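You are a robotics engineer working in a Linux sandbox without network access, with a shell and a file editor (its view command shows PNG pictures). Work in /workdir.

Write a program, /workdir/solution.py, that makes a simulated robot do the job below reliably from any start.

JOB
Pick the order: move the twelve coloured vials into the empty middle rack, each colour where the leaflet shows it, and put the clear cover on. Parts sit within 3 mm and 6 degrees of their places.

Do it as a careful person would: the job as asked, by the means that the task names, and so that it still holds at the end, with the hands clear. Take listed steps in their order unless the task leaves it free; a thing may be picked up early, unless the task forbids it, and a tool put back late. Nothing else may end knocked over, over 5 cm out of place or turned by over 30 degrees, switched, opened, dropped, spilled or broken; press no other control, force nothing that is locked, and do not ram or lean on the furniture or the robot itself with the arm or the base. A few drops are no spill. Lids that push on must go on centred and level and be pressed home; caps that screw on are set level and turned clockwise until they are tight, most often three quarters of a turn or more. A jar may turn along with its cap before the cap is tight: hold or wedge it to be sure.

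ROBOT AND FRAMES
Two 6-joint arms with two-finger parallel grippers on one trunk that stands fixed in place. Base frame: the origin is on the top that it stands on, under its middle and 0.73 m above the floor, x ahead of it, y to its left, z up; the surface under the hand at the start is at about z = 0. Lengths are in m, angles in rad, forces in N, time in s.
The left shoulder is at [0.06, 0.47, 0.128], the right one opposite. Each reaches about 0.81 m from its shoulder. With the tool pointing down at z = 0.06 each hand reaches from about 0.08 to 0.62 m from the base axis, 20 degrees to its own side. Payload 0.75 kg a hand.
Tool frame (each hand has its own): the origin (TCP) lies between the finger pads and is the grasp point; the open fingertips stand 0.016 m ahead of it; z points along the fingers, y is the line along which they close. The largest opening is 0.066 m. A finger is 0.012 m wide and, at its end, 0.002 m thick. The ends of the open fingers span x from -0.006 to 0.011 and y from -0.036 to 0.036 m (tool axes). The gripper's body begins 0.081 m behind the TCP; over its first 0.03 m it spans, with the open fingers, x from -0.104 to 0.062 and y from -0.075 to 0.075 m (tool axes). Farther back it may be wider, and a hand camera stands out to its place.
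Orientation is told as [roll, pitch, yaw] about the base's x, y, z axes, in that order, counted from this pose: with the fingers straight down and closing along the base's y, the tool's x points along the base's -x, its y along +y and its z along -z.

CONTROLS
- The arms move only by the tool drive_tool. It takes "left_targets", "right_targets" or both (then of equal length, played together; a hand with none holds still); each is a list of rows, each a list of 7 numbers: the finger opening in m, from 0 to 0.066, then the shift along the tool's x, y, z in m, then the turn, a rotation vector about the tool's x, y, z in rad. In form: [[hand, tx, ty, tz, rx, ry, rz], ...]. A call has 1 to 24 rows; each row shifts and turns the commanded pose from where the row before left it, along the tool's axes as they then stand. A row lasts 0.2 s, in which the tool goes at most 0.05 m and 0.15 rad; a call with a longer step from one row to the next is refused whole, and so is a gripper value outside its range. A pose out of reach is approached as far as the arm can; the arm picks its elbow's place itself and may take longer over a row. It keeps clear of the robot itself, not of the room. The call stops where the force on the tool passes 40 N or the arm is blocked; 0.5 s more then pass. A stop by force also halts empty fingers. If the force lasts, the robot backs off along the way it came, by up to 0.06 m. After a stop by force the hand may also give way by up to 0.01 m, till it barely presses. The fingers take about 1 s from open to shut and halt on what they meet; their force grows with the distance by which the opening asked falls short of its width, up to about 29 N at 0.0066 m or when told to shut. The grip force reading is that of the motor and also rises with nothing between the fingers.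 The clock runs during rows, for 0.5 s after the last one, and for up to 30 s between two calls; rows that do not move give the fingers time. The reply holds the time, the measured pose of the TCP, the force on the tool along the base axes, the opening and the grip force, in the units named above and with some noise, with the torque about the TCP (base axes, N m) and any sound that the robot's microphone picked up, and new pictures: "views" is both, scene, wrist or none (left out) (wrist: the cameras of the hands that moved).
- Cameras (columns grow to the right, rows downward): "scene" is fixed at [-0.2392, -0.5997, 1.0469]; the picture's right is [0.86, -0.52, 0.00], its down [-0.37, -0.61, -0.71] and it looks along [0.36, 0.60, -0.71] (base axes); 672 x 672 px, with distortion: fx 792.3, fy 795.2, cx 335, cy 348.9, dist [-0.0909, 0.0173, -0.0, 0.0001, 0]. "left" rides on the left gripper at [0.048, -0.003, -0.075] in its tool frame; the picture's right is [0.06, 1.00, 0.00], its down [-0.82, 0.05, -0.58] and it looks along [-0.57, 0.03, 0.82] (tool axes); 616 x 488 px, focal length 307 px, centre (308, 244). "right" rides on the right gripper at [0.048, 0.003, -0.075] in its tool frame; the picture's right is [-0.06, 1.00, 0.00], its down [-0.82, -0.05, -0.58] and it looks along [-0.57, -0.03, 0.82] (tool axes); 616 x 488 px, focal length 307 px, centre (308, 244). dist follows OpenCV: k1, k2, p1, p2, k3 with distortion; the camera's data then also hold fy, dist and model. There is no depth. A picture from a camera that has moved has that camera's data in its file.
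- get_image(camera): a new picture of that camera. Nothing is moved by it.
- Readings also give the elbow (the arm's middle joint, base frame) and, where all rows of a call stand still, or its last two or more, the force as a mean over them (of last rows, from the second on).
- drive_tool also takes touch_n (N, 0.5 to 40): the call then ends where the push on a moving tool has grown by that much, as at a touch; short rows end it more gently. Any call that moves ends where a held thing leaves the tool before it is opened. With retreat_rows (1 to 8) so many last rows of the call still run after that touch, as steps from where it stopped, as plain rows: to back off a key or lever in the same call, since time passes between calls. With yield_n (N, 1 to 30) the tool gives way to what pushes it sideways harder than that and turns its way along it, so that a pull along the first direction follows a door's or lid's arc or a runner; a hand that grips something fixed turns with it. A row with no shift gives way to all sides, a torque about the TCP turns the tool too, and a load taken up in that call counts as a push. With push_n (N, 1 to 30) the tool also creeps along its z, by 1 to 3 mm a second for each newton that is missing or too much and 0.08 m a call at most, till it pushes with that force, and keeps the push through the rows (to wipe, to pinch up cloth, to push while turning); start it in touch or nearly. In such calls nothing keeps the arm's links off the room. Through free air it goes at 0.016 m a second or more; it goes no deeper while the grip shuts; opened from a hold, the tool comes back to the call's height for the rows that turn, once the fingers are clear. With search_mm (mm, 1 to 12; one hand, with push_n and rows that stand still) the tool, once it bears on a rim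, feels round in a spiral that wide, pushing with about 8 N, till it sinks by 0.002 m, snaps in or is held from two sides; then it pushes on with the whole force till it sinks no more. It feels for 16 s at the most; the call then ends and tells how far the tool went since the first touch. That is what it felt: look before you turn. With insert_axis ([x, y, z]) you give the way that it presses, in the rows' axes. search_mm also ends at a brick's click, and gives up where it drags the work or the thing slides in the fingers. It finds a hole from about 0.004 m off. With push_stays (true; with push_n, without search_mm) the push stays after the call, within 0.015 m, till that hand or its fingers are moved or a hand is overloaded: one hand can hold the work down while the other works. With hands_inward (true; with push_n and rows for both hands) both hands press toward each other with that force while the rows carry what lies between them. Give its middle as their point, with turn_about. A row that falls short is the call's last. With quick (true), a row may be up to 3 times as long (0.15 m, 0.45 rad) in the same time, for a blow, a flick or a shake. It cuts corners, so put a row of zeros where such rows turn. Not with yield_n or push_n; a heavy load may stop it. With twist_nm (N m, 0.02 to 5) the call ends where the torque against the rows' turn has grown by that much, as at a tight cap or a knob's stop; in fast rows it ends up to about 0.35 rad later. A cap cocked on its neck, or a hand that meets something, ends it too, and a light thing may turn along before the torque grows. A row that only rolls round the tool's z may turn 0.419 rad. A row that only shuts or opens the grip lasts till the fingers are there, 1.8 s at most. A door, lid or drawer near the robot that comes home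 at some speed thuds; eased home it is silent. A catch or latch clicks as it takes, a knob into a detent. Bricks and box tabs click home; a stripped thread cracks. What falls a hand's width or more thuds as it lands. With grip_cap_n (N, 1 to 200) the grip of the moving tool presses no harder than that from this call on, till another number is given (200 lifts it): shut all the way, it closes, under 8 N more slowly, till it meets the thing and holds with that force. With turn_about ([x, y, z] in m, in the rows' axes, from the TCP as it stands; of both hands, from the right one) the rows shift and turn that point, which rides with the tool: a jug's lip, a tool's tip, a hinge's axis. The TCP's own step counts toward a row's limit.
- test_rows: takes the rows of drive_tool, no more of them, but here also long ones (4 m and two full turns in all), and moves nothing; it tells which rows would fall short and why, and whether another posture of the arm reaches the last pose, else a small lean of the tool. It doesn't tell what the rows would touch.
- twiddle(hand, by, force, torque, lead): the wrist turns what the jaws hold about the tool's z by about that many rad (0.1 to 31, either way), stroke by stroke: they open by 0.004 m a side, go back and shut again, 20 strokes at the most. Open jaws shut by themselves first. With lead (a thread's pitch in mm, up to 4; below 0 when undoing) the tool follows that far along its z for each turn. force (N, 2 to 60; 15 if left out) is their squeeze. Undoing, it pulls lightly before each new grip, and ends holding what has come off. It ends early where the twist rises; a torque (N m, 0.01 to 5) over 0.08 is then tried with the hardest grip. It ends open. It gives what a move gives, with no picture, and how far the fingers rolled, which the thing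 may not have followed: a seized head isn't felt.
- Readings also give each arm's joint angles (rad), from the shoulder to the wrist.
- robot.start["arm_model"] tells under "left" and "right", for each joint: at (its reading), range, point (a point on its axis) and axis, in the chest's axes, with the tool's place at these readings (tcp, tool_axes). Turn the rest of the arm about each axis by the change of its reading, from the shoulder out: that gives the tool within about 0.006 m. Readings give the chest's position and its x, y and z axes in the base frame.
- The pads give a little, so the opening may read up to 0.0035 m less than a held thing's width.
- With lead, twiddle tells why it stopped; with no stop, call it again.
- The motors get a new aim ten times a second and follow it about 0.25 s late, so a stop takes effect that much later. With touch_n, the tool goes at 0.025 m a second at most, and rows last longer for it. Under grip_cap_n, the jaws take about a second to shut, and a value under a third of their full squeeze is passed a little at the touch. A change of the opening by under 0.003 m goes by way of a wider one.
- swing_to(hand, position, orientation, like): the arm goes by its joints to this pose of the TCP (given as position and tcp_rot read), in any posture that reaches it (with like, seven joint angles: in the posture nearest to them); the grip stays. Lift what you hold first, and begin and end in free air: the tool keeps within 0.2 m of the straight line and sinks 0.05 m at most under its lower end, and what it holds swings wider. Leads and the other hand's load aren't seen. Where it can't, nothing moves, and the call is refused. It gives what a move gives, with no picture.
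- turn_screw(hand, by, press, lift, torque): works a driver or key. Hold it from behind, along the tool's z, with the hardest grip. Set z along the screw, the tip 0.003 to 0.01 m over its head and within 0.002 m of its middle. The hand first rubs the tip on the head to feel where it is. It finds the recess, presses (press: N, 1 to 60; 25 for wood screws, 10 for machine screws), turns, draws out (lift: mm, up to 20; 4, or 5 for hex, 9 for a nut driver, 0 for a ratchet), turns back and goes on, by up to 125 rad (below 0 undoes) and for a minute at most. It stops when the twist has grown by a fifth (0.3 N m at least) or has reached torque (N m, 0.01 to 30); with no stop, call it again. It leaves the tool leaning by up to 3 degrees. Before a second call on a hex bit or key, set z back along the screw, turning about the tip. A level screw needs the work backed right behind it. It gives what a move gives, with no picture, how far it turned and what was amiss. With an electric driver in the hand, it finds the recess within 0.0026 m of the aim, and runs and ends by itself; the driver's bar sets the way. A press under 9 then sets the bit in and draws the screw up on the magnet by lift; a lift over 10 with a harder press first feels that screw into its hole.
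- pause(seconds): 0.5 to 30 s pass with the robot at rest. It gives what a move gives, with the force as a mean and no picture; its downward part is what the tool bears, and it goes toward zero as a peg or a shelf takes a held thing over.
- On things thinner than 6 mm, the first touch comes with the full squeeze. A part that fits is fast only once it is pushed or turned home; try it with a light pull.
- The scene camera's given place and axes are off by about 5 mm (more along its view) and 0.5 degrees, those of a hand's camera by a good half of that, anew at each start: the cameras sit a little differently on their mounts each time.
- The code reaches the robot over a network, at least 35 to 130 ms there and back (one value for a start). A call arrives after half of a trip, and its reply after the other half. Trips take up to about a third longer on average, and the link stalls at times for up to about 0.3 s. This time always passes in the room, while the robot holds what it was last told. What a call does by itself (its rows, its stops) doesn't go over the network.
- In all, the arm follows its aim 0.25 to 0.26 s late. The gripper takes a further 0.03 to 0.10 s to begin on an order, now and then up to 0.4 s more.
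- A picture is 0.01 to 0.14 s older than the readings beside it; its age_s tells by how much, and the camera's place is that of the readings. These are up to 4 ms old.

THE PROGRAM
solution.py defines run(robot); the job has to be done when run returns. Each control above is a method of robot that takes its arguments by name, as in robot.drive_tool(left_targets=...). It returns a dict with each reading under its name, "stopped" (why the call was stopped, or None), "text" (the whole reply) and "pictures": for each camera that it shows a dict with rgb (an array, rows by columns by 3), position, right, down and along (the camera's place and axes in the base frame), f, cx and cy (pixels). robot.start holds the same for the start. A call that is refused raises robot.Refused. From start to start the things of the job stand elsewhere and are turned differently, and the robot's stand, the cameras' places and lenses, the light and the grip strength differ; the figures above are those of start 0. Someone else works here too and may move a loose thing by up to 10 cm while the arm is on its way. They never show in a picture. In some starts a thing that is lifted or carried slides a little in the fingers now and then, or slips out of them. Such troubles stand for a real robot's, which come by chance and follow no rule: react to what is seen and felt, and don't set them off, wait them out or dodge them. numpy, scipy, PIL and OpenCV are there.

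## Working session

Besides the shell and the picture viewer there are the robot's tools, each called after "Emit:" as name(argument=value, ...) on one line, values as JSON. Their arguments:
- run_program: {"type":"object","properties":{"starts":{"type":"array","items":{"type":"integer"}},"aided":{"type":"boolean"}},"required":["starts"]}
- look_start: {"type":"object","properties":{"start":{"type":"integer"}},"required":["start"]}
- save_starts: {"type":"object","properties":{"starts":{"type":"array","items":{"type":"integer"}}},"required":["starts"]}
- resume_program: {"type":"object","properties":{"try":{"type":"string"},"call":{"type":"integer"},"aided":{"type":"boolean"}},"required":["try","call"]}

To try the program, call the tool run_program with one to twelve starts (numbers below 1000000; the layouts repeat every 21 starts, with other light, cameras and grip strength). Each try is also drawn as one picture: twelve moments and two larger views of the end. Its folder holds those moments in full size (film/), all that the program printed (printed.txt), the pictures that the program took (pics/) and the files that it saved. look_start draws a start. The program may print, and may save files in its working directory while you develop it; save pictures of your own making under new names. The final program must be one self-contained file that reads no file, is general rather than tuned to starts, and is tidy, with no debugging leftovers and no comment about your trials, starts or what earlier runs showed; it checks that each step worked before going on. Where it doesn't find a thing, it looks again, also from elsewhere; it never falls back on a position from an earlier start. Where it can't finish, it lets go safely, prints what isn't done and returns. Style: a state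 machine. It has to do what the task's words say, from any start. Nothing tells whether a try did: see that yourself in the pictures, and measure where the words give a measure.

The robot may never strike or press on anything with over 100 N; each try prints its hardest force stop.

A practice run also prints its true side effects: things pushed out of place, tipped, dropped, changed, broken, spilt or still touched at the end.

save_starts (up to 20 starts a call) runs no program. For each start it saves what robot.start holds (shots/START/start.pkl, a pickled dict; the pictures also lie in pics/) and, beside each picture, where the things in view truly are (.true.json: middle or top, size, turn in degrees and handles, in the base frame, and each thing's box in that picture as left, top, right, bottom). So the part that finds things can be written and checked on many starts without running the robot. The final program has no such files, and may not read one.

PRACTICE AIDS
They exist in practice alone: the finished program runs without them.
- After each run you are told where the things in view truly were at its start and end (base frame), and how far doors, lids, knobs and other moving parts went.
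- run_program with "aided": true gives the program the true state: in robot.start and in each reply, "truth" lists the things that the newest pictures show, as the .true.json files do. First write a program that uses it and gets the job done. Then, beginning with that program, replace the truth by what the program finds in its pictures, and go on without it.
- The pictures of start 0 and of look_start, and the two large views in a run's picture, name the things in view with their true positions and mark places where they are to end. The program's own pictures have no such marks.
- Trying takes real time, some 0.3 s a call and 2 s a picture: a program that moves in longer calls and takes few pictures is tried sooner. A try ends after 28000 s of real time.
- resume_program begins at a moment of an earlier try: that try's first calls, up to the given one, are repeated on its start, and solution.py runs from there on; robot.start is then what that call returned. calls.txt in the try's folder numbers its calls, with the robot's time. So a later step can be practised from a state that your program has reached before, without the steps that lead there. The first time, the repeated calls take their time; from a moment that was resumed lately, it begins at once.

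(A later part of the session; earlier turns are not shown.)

Emit:
run_program(starts=[0,1,8,13,14,20], aided=true)

```text
start 0: the program did not end by itself; ended at 2411 s after 978 calls; force stops 0; side effects: none; picture: runs/014_start0/film.png
truly, at the start (base frame, m): red capped vial middle [0.433, 0.291, 0.024], turned -55.0 degrees; black capped vial middle [0.35, 0.335, 0.035], turned -76.0 degrees; green capped vial middle [0.449, 0.23, 0.006], turned 87.0 degrees; yellow capped vial middle [0.323, 0.275, 0.035], turned -68.0 degrees; yellow capped vial middle [0.257, 0.335, 0.035], turned -139.0 degrees; green capped vial middle [0.131, 0.345, 0.006], turned -92.0 degrees; red capped vial middle [0.18, 0.414, 0.024], turned 42.0 degrees; black capped vial middle [0.203, 0.245, 0.035], turned -88.0 degrees; black capped vial middle [0.375, -0.032, 0.032], turned -75.0 degrees; red capped vial middle [0.363, -0.187, 0.032], turned 175.0 degrees; green capped vial middle [0.309, 0.0, 0.032], turned 124.0 degrees; yellow capped vial middle [0.386, 0.019, 0.032], turned 111.0 degrees; clear rack cover middle [0.2, -0.083, 0.038], turned -29.0 degrees; white capped vial middle [0.35, -0.065, 0.035], turned -94.0 degrees; white capped vial middle [0.323, -0.095, 0.035], turned -132.0 degrees; white capped vial middle [0.377, -0.065, 0.035], turned -35.0 degrees
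truly, at the end (base frame, m): red capped vial middle [0.317, 0.136, 0.035], turned -72.0 degrees; black capped vial middle [0.29, 0.106, 0.035], turned -15.0 degrees; green capped vial middle [0.29, 0.136, 0.035], turned -28.0 degrees; yellow capped vial middle [0.317, 0.106, 0.035], turned -23.0 degrees; yellow capped vial middle [0.29, 0.046, 0.035], turned -102.0 degrees; green capped vial middle [0.131, 0.345, 0.006], turned -92.0 degrees; red capped vial middle [0.29, 0.076, 0.035], turned 75.0 degrees; black capped vial middle [0.203, 0.245, 0.035], turned -89.0 degrees; black capped vial middle [0.375, -0.032, 0.032], turned -75.0 degrees; red capped vial middle [0.317, 0.046, 0.035], turned 150.0 degrees; green capped vial middle [0.317, 0.076, 0.035], turned 96.0 degrees; yellow capped vial middle [0.264, 0.136, 0.035], turned 170.0 degrees; clear rack cover middle [0.2, -0.083, 0.038], turned -29.0 degrees; white capped vial middle [0.377, -0.155, 0.035], turned -31.0 degrees; white capped vial middle [0.35, -0.155, 0.035], turned -145.0 degrees; white capped vial middle [0.377, -0.095, 0.035], turned -51.0 degrees
TAKE: the left arm stopped: out of reach
TAKE: the left arm stopped: out of reach
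TAKE: the left arm stopped: out of reach
TAKE: the left arm stopped: out of reach
TAKE: the left arm stopped: out of reach
TAKE: the left arm stopped: out of reach
TAKE: the left arm stopped: out of reach
TAKE: the left arm stopped: out of reach
TAKE: the left arm stopped: out of reach
TAKE: the left arm stopped: out of reach
TAKE: the left arm stopped: out of reach
TAKE: the left arm stopped: out of reach
TAKE: the left arm stopped: out of reach
TAKE: the left arm stopped: out of reach
TAKE: the left arm stopped: out of reach
TAKE: the left arm stopped: out of reach

start 1: the program ran to its end; ended at 917 s after 576 calls; force stops 0; side effects: none; picture: runs/014_start1/film.png
truly, at the start (base frame, m): red capped vial middle [0.456, 0.068, 0.032], turned 173.0 degrees; black capped vial middle [0.4, 0.135, 0.035], turned -76.0 degrees; green capped vial middle [0.4, 0.045, 0.035], turned -134.0 degrees; yellow capped vial middle [0.373, 0.075, 0.035], turned -68.0 degrees; yellow capped vial middle [0.307, 0.135, 0.035], turned -139.0 degrees; green capped vial middle [0.195, 0.094, 0.024], turned 45.0 degrees; red capped vial middle [0.253, 0.135, 0.035], turned -105.0 degrees; black capped vial middle [0.216, 0.052, 0.032], turned -78.0 degrees; black capped vial middle [0.443, -0.233, 0.032], turned -15.0 degrees; red capped vial middle [0.408, -0.391, 0.032], turned 146.0 degrees; green capped vial middle [0.313, -0.434, 0.024], turned 175.0 degrees; yellow capped vial middle [0.354, -0.239, 0.032], turned -90.0 degrees; clear rack cover middle [0.28, -0.31, 0.038], turned -90.0 degrees; white capped vial middle [0.373, 0.045, 0.035], turned -81.0 degrees; white capped vial middle [0.307, 0.075, 0.035], turned -66.0 degrees; white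 capped vial middle [0.373, 0.105, 0.035], turned -122.0 degrees
truly, at the end (base frame, m): red capped vial middle [0.341, -0.125, 0.035], turned 146.0 degrees; black capped vial middle [0.34, -0.094, 0.035], turned -132.0 degrees; green capped vial middle [0.34, -0.065, 0.035], turned -166.0 degrees; yellow capped vial middle [0.367, -0.094, 0.035], turned -20.0 degrees; yellow capped vial middle [0.313, -0.065, 0.035], turned -36.0 degrees; green capped vial middle [0.314, -0.094, 0.035], turned 15.0 degrees; red capped vial middle [0.368, -0.064, 0.035], turned -120.0 degrees; black capped vial middle [0.313, -0.124, 0.035], turned -79.0 degrees; black capped vial middle [0.314, -0.154, 0.035], turned -80.0 degrees; red capped vial middle [0.367, -0.154, 0.035], turned 147.0 degrees; green capped vial middle [0.367, -0.124, 0.035], turned -101.0 degrees; yellow capped vial middle [0.341, -0.154, 0.035], turned 167.0 degrees; clear rack cover middle [0.341, -0.109, 0.053], turned -90.0 degrees; yellow towel middle [0.295, -0.576, 0.027], its own corners [[0.219, -0.506, 0.007], [0.303, -0.598, 0.003], [0.358, -0.694, 0.003], [0.24, -0.536, 0.027]], 21% lying open; white capped vial middle [0.373, -0.325, 0.035], turned -36.0 degrees; white capped vial middle [0.4, -0.355, 0.035], turned -145.0 degrees
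CHECK_RACK: the rack does not look like the leaflet
CHOOSE: no yellow vial is in sight
CHECK_RACK: the rack does not look like the leaflet
The order is picked and covered.

start 8: the program ran to its end; ended at 680 s after 524 calls; force stops 0; side effects: none; picture: runs/014_start8/film.png
truly, at the start (base frame, m): red capped vial middle [0.377, 0.255, 0.035], turned -118.0 degrees; black capped vial middle [0.35, 0.285, 0.035], turned -76.0 degrees; green capped vial middle [0.35, 0.195, 0.035], turned -134.0 degrees; yellow capped vial middle [0.323, 0.225, 0.035], turned -68.0 degrees; yellow capped vial middle [0.257, 0.285, 0.035], turned -139.0 degrees; green capped vial middle [0.181, 0.317, 0.032], turned 80.0 degrees; red capped vial middle [0.203, 0.285, 0.035], turned -105.0 degrees; black capped vial middle [0.168, 0.197, 0.032], turned 21.0 degrees; black capped vial middle [0.437, -0.079, 0.024], turned 86.0 degrees; red capped vial middle [0.285, -0.239, 0.032], turned -178.0 degrees; green capped vial middle [0.317, -0.294, 0.006], turned -12.0 degrees; yellow capped vial middle [0.284, -0.083, 0.032], turned 9.0 degrees; clear rack cover middle [0.183, -0.126, 0.038], turned 142.0 degrees; white capped vial middle [0.35, -0.115, 0.035], turned -94.0 degrees; white capped vial middle [0.323, -0.145, 0.035], turned -132.0 degrees; white capped vial middle [0.323, 0.255, 0.035], turned -122.0 degrees
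truly, at the end (base frame, m): red capped vial middle [0.317, 0.086, 0.035], turned -136.0 degrees; black capped vial middle [0.29, 0.056, 0.035], turned -16.0 degrees; green capped vial middle [0.29, 0.086, 0.035], turned -88.0 degrees; yellow capped vial middle [0.317, 0.055, 0.035], turned -35.0 degrees; yellow capped vial middle [0.264, 0.086, 0.035], turned -97.0 degrees; green capped vial middle [0.263, 0.055, 0.035], turned -11.0 degrees; red capped vial middle [0.29, 0.026, 0.035], turned -28.0 degrees; black capped vial middle [0.263, 0.026, 0.035], turned 19.0 degrees; black capped vial middle [0.263, -0.005, 0.035], turned 39.0 degrees; red capped vial middle [0.317, -0.005, 0.035], turned -133.0 degrees; green capped vial middle [0.318, 0.025, 0.035], turned -125.0 degrees; yellow capped vial middle [0.29, -0.005, 0.035], turned -56.0 degrees; clear rack cover middle [0.188, -0.123, 0.038], turned 138.0 degrees; yellow towel middle [0.245, -0.426, 0.027], its own corners [[0.169, -0.356, 0.007], [0.253, -0.448, 0.003], [0.308, -0.544, 0.003], [0.19, -0.386, 0.027]], 21% lying open; white capped vial middle [0.23, 0.284, 0.035], turned -101.0 degrees; white capped vial middle [0.322, 0.286, 0.035], turned -152.0 degrees
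SET_DOWN: the right arm stopped: stopped in row 6 (right hand): the held thing left the tool; the commanded pose is now the measured one
SURVEY: there is no free way
SURVEY: there is no free way
SURVEY: there is no free way
SURVEY: there is no free way
SURVEY: there is no free way
SURVEY: there is no free way
SURVEY: there is no free way
SURVEY: there is no free way
SURVEY: there is no free way
SURVEY: there is no free way
SURVEY: there is no free way
SURVEY: there is no free way
SURVEY: there is no free way
SURVEY: there is no free way
SURVEY: there is no free way
SURVEY: there is no free way
SURVEY: there is no free way
SURVEY: there is no free way
SURVEY: there is no free way
Not done: the cover is not on.

start 13: the program ran to its end; ended at 667 s after 528 calls; force stops 0; side effects: none; picture: runs/014_start13/film.png
truly, at the start (base frame, m): red capped vial middle [0.516, 0.193, 0.024], turned -47.0 degrees; black capped vial middle [0.4, 0.185, 0.035], turned -76.0 degrees; green capped vial middle [0.4, 0.095, 0.035], turned -134.0 degrees; yellow capped vial middle [0.373, 0.125, 0.035], turned -68.0 degrees; yellow capped vial middle [0.307, 0.185, 0.035], turned -139.0 degrees; green capped vial middle [0.195, 0.179, 0.024], turned -18.0 degrees; red capped vial middle [0.221, 0.22, 0.032], turned -2.0 degrees; black capped vial middle [0.253, 0.095, 0.035], turned -88.0 degrees; black capped vial middle [0.456, -0.274, 0.032], turned -5.0 degrees; red capped vial middle [0.252, -0.36, 0.032], turned -21.0 degrees; green capped vial middle [0.373, -0.215, 0.035], turned -145.0 degrees; yellow capped vial middle [0.462, -0.326, 0.032], turned -3.0 degrees; clear rack cover middle [0.188, -0.253, 0.036], turned -5.0 degrees;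 white capped vial middle [0.307, 0.125, 0.035], turned -66.0 degrees; white capped vial middle [0.307, 0.155, 0.035], turned -99.0 degrees; white capped vial middle [0.28, 0.125, 0.035], turned -25.0 degrees
truly, at the end (base frame, m): red capped vial middle [0.34, -0.075, 0.035], turned -60.0 degrees; black capped vial middle [0.313, -0.074, 0.035], turned -93.0 degrees; green capped vial middle [0.34, -0.014, 0.035], turned -103.0 degrees; yellow capped vial middle [0.367, -0.045, 0.035], turned -114.0 degrees; yellow capped vial middle [0.313, -0.014, 0.035], turned -20.0 degrees; green capped vial middle [0.313, -0.044, 0.035], turned -4.0 degrees; red capped vial middle [0.367, -0.014, 0.035], turned -7.0 degrees; black capped vial middle [0.34, -0.044, 0.035], turned -86.0 degrees; black capped vial middle [0.313, -0.104, 0.035], turned -12.0 degrees; red capped vial middle [0.367, -0.105, 0.035], turned 33.0 degrees; green capped vial middle [0.367, -0.074, 0.035], turned -26.0 degrees; yellow capped vial middle [0.34, -0.105, 0.035], turned -5.0 degrees; clear rack cover middle [0.34, -0.06, 0.053], turned 90.0 degrees; yellow towel middle [0.295, -0.525, 0.027], its own corners [[0.219, -0.455, 0.007], [0.303, -0.548, 0.003], [0.358, -0.644, 0.003], [0.24, -0.486, 0.027]], 21% lying open; twelve well store rack middle [0.4, -0.26, 0.021], turned -90.0 degrees; white capped vial middle [0.279, 0.185, 0.035], turned -101.0 degrees
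The order is picked and covered.

start 14: the program ran to its end; ended at 955 s after 688 calls; force stops 0; side effects: none; picture: runs/014_start14/film.png
truly, at the start (base frame, m): red capped vial middle [0.448, 0.204, 0.012], turned 37.0 degrees; black capped vial middle [0.35, 0.285, 0.035], turned -76.0 degrees; green capped vial middle [0.35, 0.195, 0.035], turned -134.0 degrees; yellow capped vial middle [0.323, 0.225, 0.035], turned -68.0 degrees; yellow capped vial middle [0.257, 0.285, 0.035], turned -139.0 degrees; green capped vial middle [0.187, 0.319, 0.032], turned 179.0 degrees; red capped vial middle [0.131, 0.301, 0.006], turned 84.0 degrees; black capped vial middle [0.203, 0.195, 0.035], turned -88.0 degrees; black capped vial middle [0.448, -0.116, 0.015], turned 79.0 degrees; red capped vial middle [0.339, -0.26, 0.032], turned -111.0 degrees; green capped vial middle [0.257, -0.28, 0.024], turned -162.0 degrees; yellow capped vial middle [0.454, -0.154, 0.006], turned -93.0 degrees; clear rack cover middle [0.126, -0.135, 0.035], turned -63.0 degrees; white capped vial middle [0.35, -0.115, 0.035], turned -94.0 degrees; white capped vial middle [0.377, -0.115, 0.035], turned -35.0 degrees; white capped vial middle [0.377, -0.145, 0.035], turned -51.0 degrees
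truly, at the end (base frame, m): red capped vial middle [0.317, 0.085, 0.035], turned 22.0 degrees; black capped vial middle [0.263, 0.025, 0.035], turned 13.0 degrees; green capped vial middle [0.29, 0.085, 0.035], turned -87.0 degrees; yellow capped vial middle [0.317, 0.055, 0.035], turned -10.0 degrees; yellow capped vial middle [0.263, 0.085, 0.035], turned -97.0 degrees; green capped vial middle [0.263, 0.055, 0.035], turned 102.0 degrees; red capped vial middle [0.29, 0.025, 0.035], turned -105.0 degrees; black capped vial middle [0.29, 0.055, 0.035], turned -102.0 degrees; black capped vial middle [0.263, -0.005, 0.035], turned 125.0 degrees; red capped vial middle [0.317, -0.005, 0.035], turned -79.0 degrees; green capped vial middle [0.317, 0.025, 0.035], turned -133.0 degrees; yellow capped vial middle [0.29, -0.005, 0.035], turned 25.0 degrees; clear rack cover middle [0.289, 0.039, 0.053], turned -90.0 degrees; yellow towel middle [0.245, -0.426, 0.027], its own corners [[0.169, -0.356, 0.007], [0.253, -0.448, 0.003], [0.308, -0.544, 0.003], [0.19, -0.386, 0.027]], 21% lying open; white capped vial middle [0.322, 0.285, 0.035], turned -152.0 degrees; white capped vial middle [0.257, 0.255, 0.035], turned -99.0 degrees
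The order is picked and covered.

start 20: the program ran to its end; ended at 762 s after 586 calls; force stops 0; side effects: none; picture: runs/014_start20/film.png
truly, at the start (base frame, m): red capped vial middle [0.412, 0.288, 0.032], turned 91.0 degrees; black capped vial middle [0.35, 0.335, 0.035], turned -76.0 degrees; green capped vial middle [0.35, 0.245, 0.035], turned -134.0 degrees; yellow capped vial middle [0.323, 0.275, 0.035], turned -68.0 degrees; yellow capped vial middle [0.257, 0.335, 0.035], turned -139.0 degrees; green capped vial middle [0.23, 0.305, 0.035], turned -71.0 degrees; red capped vial middle [0.132, 0.344, 0.024], turned -173.0 degrees; black capped vial middle [0.131, 0.26, 0.006], turned 93.0 degrees; black capped vial middle [0.41, -0.122, 0.032], turned -110.0 degrees; red capped vial middle [0.202, -0.047, 0.032], turned 69.0 degrees; green capped vial middle [0.329, -0.008, 0.014], turned 178.0 degrees; yellow capped vial middle [0.33, -0.24, 0.01], turned 179.0 degrees; clear rack cover middle [0.177, -0.168, 0.038], turned -155.0 degrees; white capped vial middle [0.35, -0.065, 0.035], turned -94.0 degrees; white capped vial middle [0.323, -0.095, 0.035], turned -132.0 degrees; white capped vial middle [0.377, -0.065, 0.035], turned -35.0 degrees
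truly, at the end (base frame, m): red capped vial middle [0.316, 0.136, 0.035], turned 33.0 degrees; black capped vial middle [0.262, 0.075, 0.035], turned -93.0 degrees; green capped vial middle [0.316, 0.075, 0.035], turned 118.0 degrees; yellow capped vial middle [0.316, 0.105, 0.035], turned -130.0 degrees; yellow capped vial middle [0.262, 0.135, 0.035], turned -96.0 degrees; green capped vial middle [0.289, 0.135, 0.035], turned -31.0 degrees; red capped vial middle [0.289, 0.075, 0.035], turned -112.0 degrees; black capped vial middle [0.289, 0.105, 0.035], turned -52.0 degrees; black capped vial middle [0.262, 0.045, 0.035], turned -38.0 degrees; red capped vial middle [0.317, 0.045, 0.035], turned 55.0 degrees; green capped vial middle [0.262, 0.105, 0.035], turned -102.0 degrees; yellow capped vial middle [0.29, 0.044, 0.035], turned 148.0 degrees; clear rack cover middle [0.289, 0.091, 0.053], turned -90.0 degrees; yellow towel middle [0.245, -0.376, 0.026], its own corners [[0.169, -0.305, 0.007], [0.253, -0.398, 0.003], [0.308, -0.494, 0.003], [0.19, -0.336, 0.027]], 21% lying open; white capped vial middle [0.229, 0.335, 0.035], turned -101.0 degrees; white capped vial middle [0.322, 0.335, 0.035], turned -152.0 degrees
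The order is picked and covered.
```

```bash
cd /workdir; grep -n 'END' runs/014_*/out.txt; echo; grep -m2 -B7 -A1 'TEXT' runs/014_start0/out.txt | cut -c1-420 | head -12; echo; awk '/CHOOSE_COVER/{f=1} f' runs/014_start8/out.txt | cut -c1-300 | head -36; echo; awk '/CHECK_RACK/{f=1} f' runs/014_start1/out.txt | grep -v '^   fit' | cut -c1-400 | tr '\n' '|' | sed 's/   votes//g' | cut -c1-2800
```

```text
runs/014_start1/out.txt:309:END call 576 real 1457 troubles 3 picks 13
runs/014_start13/out.txt:235:END call 528 real 1065 troubles 0 picks 13
runs/014_start14/out.txt:369:END call 688 real 1551 troubles 0 picks 21
runs/014_start20/out.txt:304:END call 586 real 1252 troubles 0 picks 17
runs/014_start8/out.txt:340:END call 524 real 1081 troubles 20 picks 15

   fit pic 42 0.92 step [-0.2  0.2  0.2  0.3 -1.1 -0. ] tilt 0.1 err(tool) [ 0.8 -0.1 -0.3] true tilt 0
   votes red 0.53 1
CHOOSE call 162 t 226.8 real 367
   -> TAKE left 2 [-176.8  256.2    7. ] well 4 val -7.8 beta -105.0 hold [24.6  0.  19.2] tool [-148.7  254.1   20.2] q [-0.8 -0.1  2.5 -0.2  1.  -0.5]
TAKE call 162 t 226.8 real 373
   fit pic 43 0.75 step [ 0.1 -0.2 -0.1  0.   0.3 14.1] tilt 92.0 err(tool) [ 1.1  0.  -1.3] true tilt 89
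   fit pic 44 0.73 step [-0.1 -0.1 -0.1  0.   0.3  3.6] tilt 92.0 err(tool) [ 1.2 -0.1 -1.1] true tilt 89
   TEXT time: 243.4 | left_position: [0.1451, 0.3477, 0.0425] | left_tcp_rot: [0.005, 0.22, -0.15] | left_wrist_force: [2.0, -0.4, 3.7] | left_torque: [0.15, 0.13, -0.04] | left_opening: 0.0259 | left_grip_force: 0.1 | left_joint angles: [0.792, -0.351, 0.0, 2.62, 0.145, 1.058, 0.557] | left_elbow: [0.0269, 0.5039, 0.4301] | left hand out of reach, approached as far as the arm can: row 1 (row 1: the arm would meet th
  TROUBLE Trouble('the left arm stopped: out of reach')
--
   votes green 0.92 11
    [('r', [27, 45, 52], 1.77), ('r', [27, -45, 53], 1.71), ('r', [-110, 324, 41], 1.64), ('y', [27, 15, 53], 1.93), ('y', [95, -71, 50], 1.89), ('y', [-33, 245, 52], 1.81), ('g', [27, -15, 52], 1.78), ('g', [-177, 256, 6], 1.96), ('g', [177, 139, 7], 1.78), ('b', [60, 245, 52], 1.91), ('b', [-87, 155, 52], 1.84), ('b', [84, -122, 49], 1.75)] [ -90.1 -173.2    8.1]

CHOOSE_COVER call 505 t 640.0 real 1023
   -> TAKE right None [-107.  -166.     7.6] well 11 val -0.6 beta 10.0 hold [12.2  0.  62.2] tool [-107.9 -165.3   71. ] q [ 1.1  0.3  1.8  0.2  1.  -1.4]
TAKE call 505 t 640.0 real 1023
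   pic 101 right loc False [0. 0. 0. 0. 0. 0.] (0.43, 21)
   fit pic 101 0.72 step [-0.4 -0.5  0.4  0.5  0.7  1.8] tilt 0.1 err(tool) [0.1 0.6 0.5] true tilt 0
   creep r [-0.1  0.1 -0.5 -0.3 -0.2  0.7] t [-0.5 -0.5 -0.8 -0.6 -0.3  1.4] z [18. 13.  9.  6.  2. -0.] F [3. 3. 3. 2. 3. 4.]
CARRY call 516 t 658.0 real 1045
   held pic 102 0.82 step [-0.1  0.1  0.2  1.4  1.4 -1. ] tilt 0.4 err(tool) [-0.6  1.3  0. ] true tilt 0 
PUT_COVER call 516 t 658.0 real 1045
   held pic 103 0.71 step [ 0.   0.2 -0.1  3.1 -0.5 -2.9] tilt 0.4 err(tool) [ 0.4 -0.4  0.5] true tilt 1 
   held pic 104 0.53 step [  1.1   3.6  -7.3  74.6 -31.6  24.8] tilt 4.2 err(tool) [-1.5 -0.2  2. ] true tilt 0 [0.32, 0.53, 0.38, 0.44, 0.2, 0.28, 0.21, 0.4]
CARRY call 519 t 665.1 real 1058
   held pic 105 0.51 step [ 0.3  0.4 -0.2  4.8 -6.8  9.8] tilt 4.3 err(tool) [-1.5 -0.1  1.5] true tilt 1 [0.51, 0.61, 0.49, 0.38, 0.33, 0.44, 0.22, 0.34]
   -> SET_DOWN right None [ 1.1  1.6 75.3] well 11 val 0.0 beta 5.0 hold [ 9.7 -1.4 68.6] tool [-109.6 -163.1   77.2] q [ 1.2  0.3  1.7  0.1  1.1 -1.2]
SET_DOWN call 519 t 665.1 real 1058
   held pic 106 0.76 step [  1.1  -2.2   0.8 -48.7 -16.2 -20.5] tilt 1.9 err(tool) [-0.6  0.6  0.5] true tilt 4 
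   TEXT time: 671.8 | left_position: [0.2517, 0.4379, 0.2211] | left_tcp_rot: [0.009, 0.023, -0.043] | left_wrist_force: [1.2, -0.7, -0.9] | left_torque: [0.0, 0.02, 0.0] | left_opening: 0.0222 | left_grip_force: 0.1 | left_joint angles: [0.171, -0.532, 0.0, 2.089, -0.005, 1.609, 0.126] | left_elbow
  TROUBLE Trouble('the right arm stopped: stopped in row 6 (right hand): the held thing left the tool; the commanded pose is now the measured one')
RECOVER call 522 t 671.8 real 1069
SURVEY call 522 t 671.8 real 1069
  TROUBLE Trouble('there is no free way')
RECOVER call 522 t 671.8 real 1069
SURVEY call 522 t 671.8 real 1069
  TROUBLE Trouble('there is no free way')
RECOVER call 522 t 671.8 real 1069
SURVEY call 522 t 671.8 real 1069
  TROUBLE Trouble('there is no free way')
RECOVER call 522 t 671.8 real 1069
SURVEY call 522 t 671.8 real 1069
  TROUBLE Trouble('there is no free way')
RECOVER call 522 t 671.8 real 1070
SURVEY call 522 t 671.8 real 1070
  TROUBLE Trouble('there is no free way')
RECOVER call 522 t 671.8 real 1070
SURVEY call 522 t 671.8 real 1070
  TROUBLE Trouble('there is no free way')

CHECK_RACK call 448 t 592.8 real 993| red 0.57 4| red 0.64 4| red 0.53 4| yellow 0.47 4|  TROUBLE Trouble('the rack does not look like the leaflet')|RECOVER call 452 t 600.1 real 1004|SURVEY call 452 t 600.1 real 1004| red 0.76 6| red 0.5 7| red 0.47 7| yellow 0.16 6| yellow 0.08 3| yellow 0.42 7| green 0.82 4| green 0.87 4| green 0.79 8| black 0.44 6| black 0.4 4| black 0.49 3|    [('r', [27, 46, 52], 1.79), ('r', [27, -45, 52], 1.67), ('r', [1, -15, 52], 1.57), ('y', [27, 16, 52], 1.66), ('y', [0, -44, 52], 1.52), ('g', [0, 45, 52], 1.8), ('g', [-27, 16, 52], 1.59), ('g', [27, -15, 52], 1.51), ('b', [-27, -44, 52], 1.79), ('b', [0, 15, 51], 1.76), ('b', [-27, -15, 52], 1.38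)] [ -60.  -200.4    8.5]|CHOOSE call 476 t 664.0 real 1097|  TROUBLE Trouble('no yellow vial is in sight')|RECOVER call 476 t 664.0 real 1097|SURVEY call 476 t 664.0 real 1097| red 0.75 9| red 0.56 9| red 0.5 9| yellow 0.26 8| yellow 0.35 7| green 0.84 6| green 0.86 4| green 0.78 9| black 0.39 7| black 0.27 9| black 0.4 8|    [('r', [27, 46, 52], 1.79), ('r', [27, -44, 52], 1.67), ('r', [1, -15, 52], 1.57), ('y', [27, 16, 52], 1.66), ('y', [1, -44, 53], 1.52), ('y', [-27, 45, 52], 1.03), ('g', [0, 45, 52], 1.8), ('g', [-27, 16, 52], 1.59), ('g', [27, -15, 52], 1.51), ('b', [-26, -44, 52], 1.79), ('b', [0, 15, 52], 1.76), ('b', [-27, -15, 52], 1.38)] [ -59.9 -200.3    8.1]|CHOOSE call 499 t 735.3 real 1204|CHECK_RACK call 499 t 735.3 real 1204| red 0.64 4| red 0.66 4| red 0.5 4| yellow 0.47 4| yellow 0.49 4|  TROUBLE Trouble('the rack does not look like the leaflet')|RECOVER call 503 t 752.5 real 1218|SURVEY call 503 t 752.5 real 1218|   pic 147 right loc False [0. 0. 0. 0. 0. 0.] (0.69, 13)|   pic 148 right loc False [0. 0. 0. 0. 0. 0.] |   pic 149 right loc False [0. 0. 0. 0. 0. 0.] |   pic 150 right loc False [0. 0. 0. 0. 0. 0.] |   pic 165 left loc False [0. 0. 0. 0. 0. 0.] | red 0.82 8| red 0.78 8| red 0.36 6| yellow 0.29 9| yellow 0.24 6| yellow 0.36 5| green 0.91 8| green 0.82 6| green 0.83 7| black 0.47 6| black 0.34 6| black 0.48 8|    [('r', [27, 46, 52], 1.79), ('r', [27, -44, 52], 1.67), ('r', [1, -15, 52], 1.57), ('y', [27, 16, 53], 1.66), ('y', [0, -44, 53], 1.52), ('y', [-27, 45, 52], 1.03), ('g', [0, 46, 52], 1.8), ('g', [-27, 16, 52], 1.59), ('g', [27, -14, 52], 1.51), ('b', [-27, -44, 52], 1.79), ('b', [0, 15, 52], 1.76), ('b', [-27, -15, 52], 1.38)] [ -59.9 -200.3    8.1]|CHOOSE call 537 t 843.3 real 1333|CHECK_RACK call 537 t 843.3 real 1333| red 0.67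 4| red 0.56 3| red 0.43 4| yellow 0.55 4| yellow 0.36 4| yellow 0.75 3| green 0.7 4| green 0.79 4| green 0.61 4| black 0.77 4| black 0.78 4| black 0.84 4|CHOOSE_COVER call 541 t 863.5 real 1357|   -> TAKE right None [ -59.9 -200.3    8.1] well 11 val -0.3 beta -0.0 hold [ 3.3  0.  63. ] tool [ -60.3 -197.2   71.1
```

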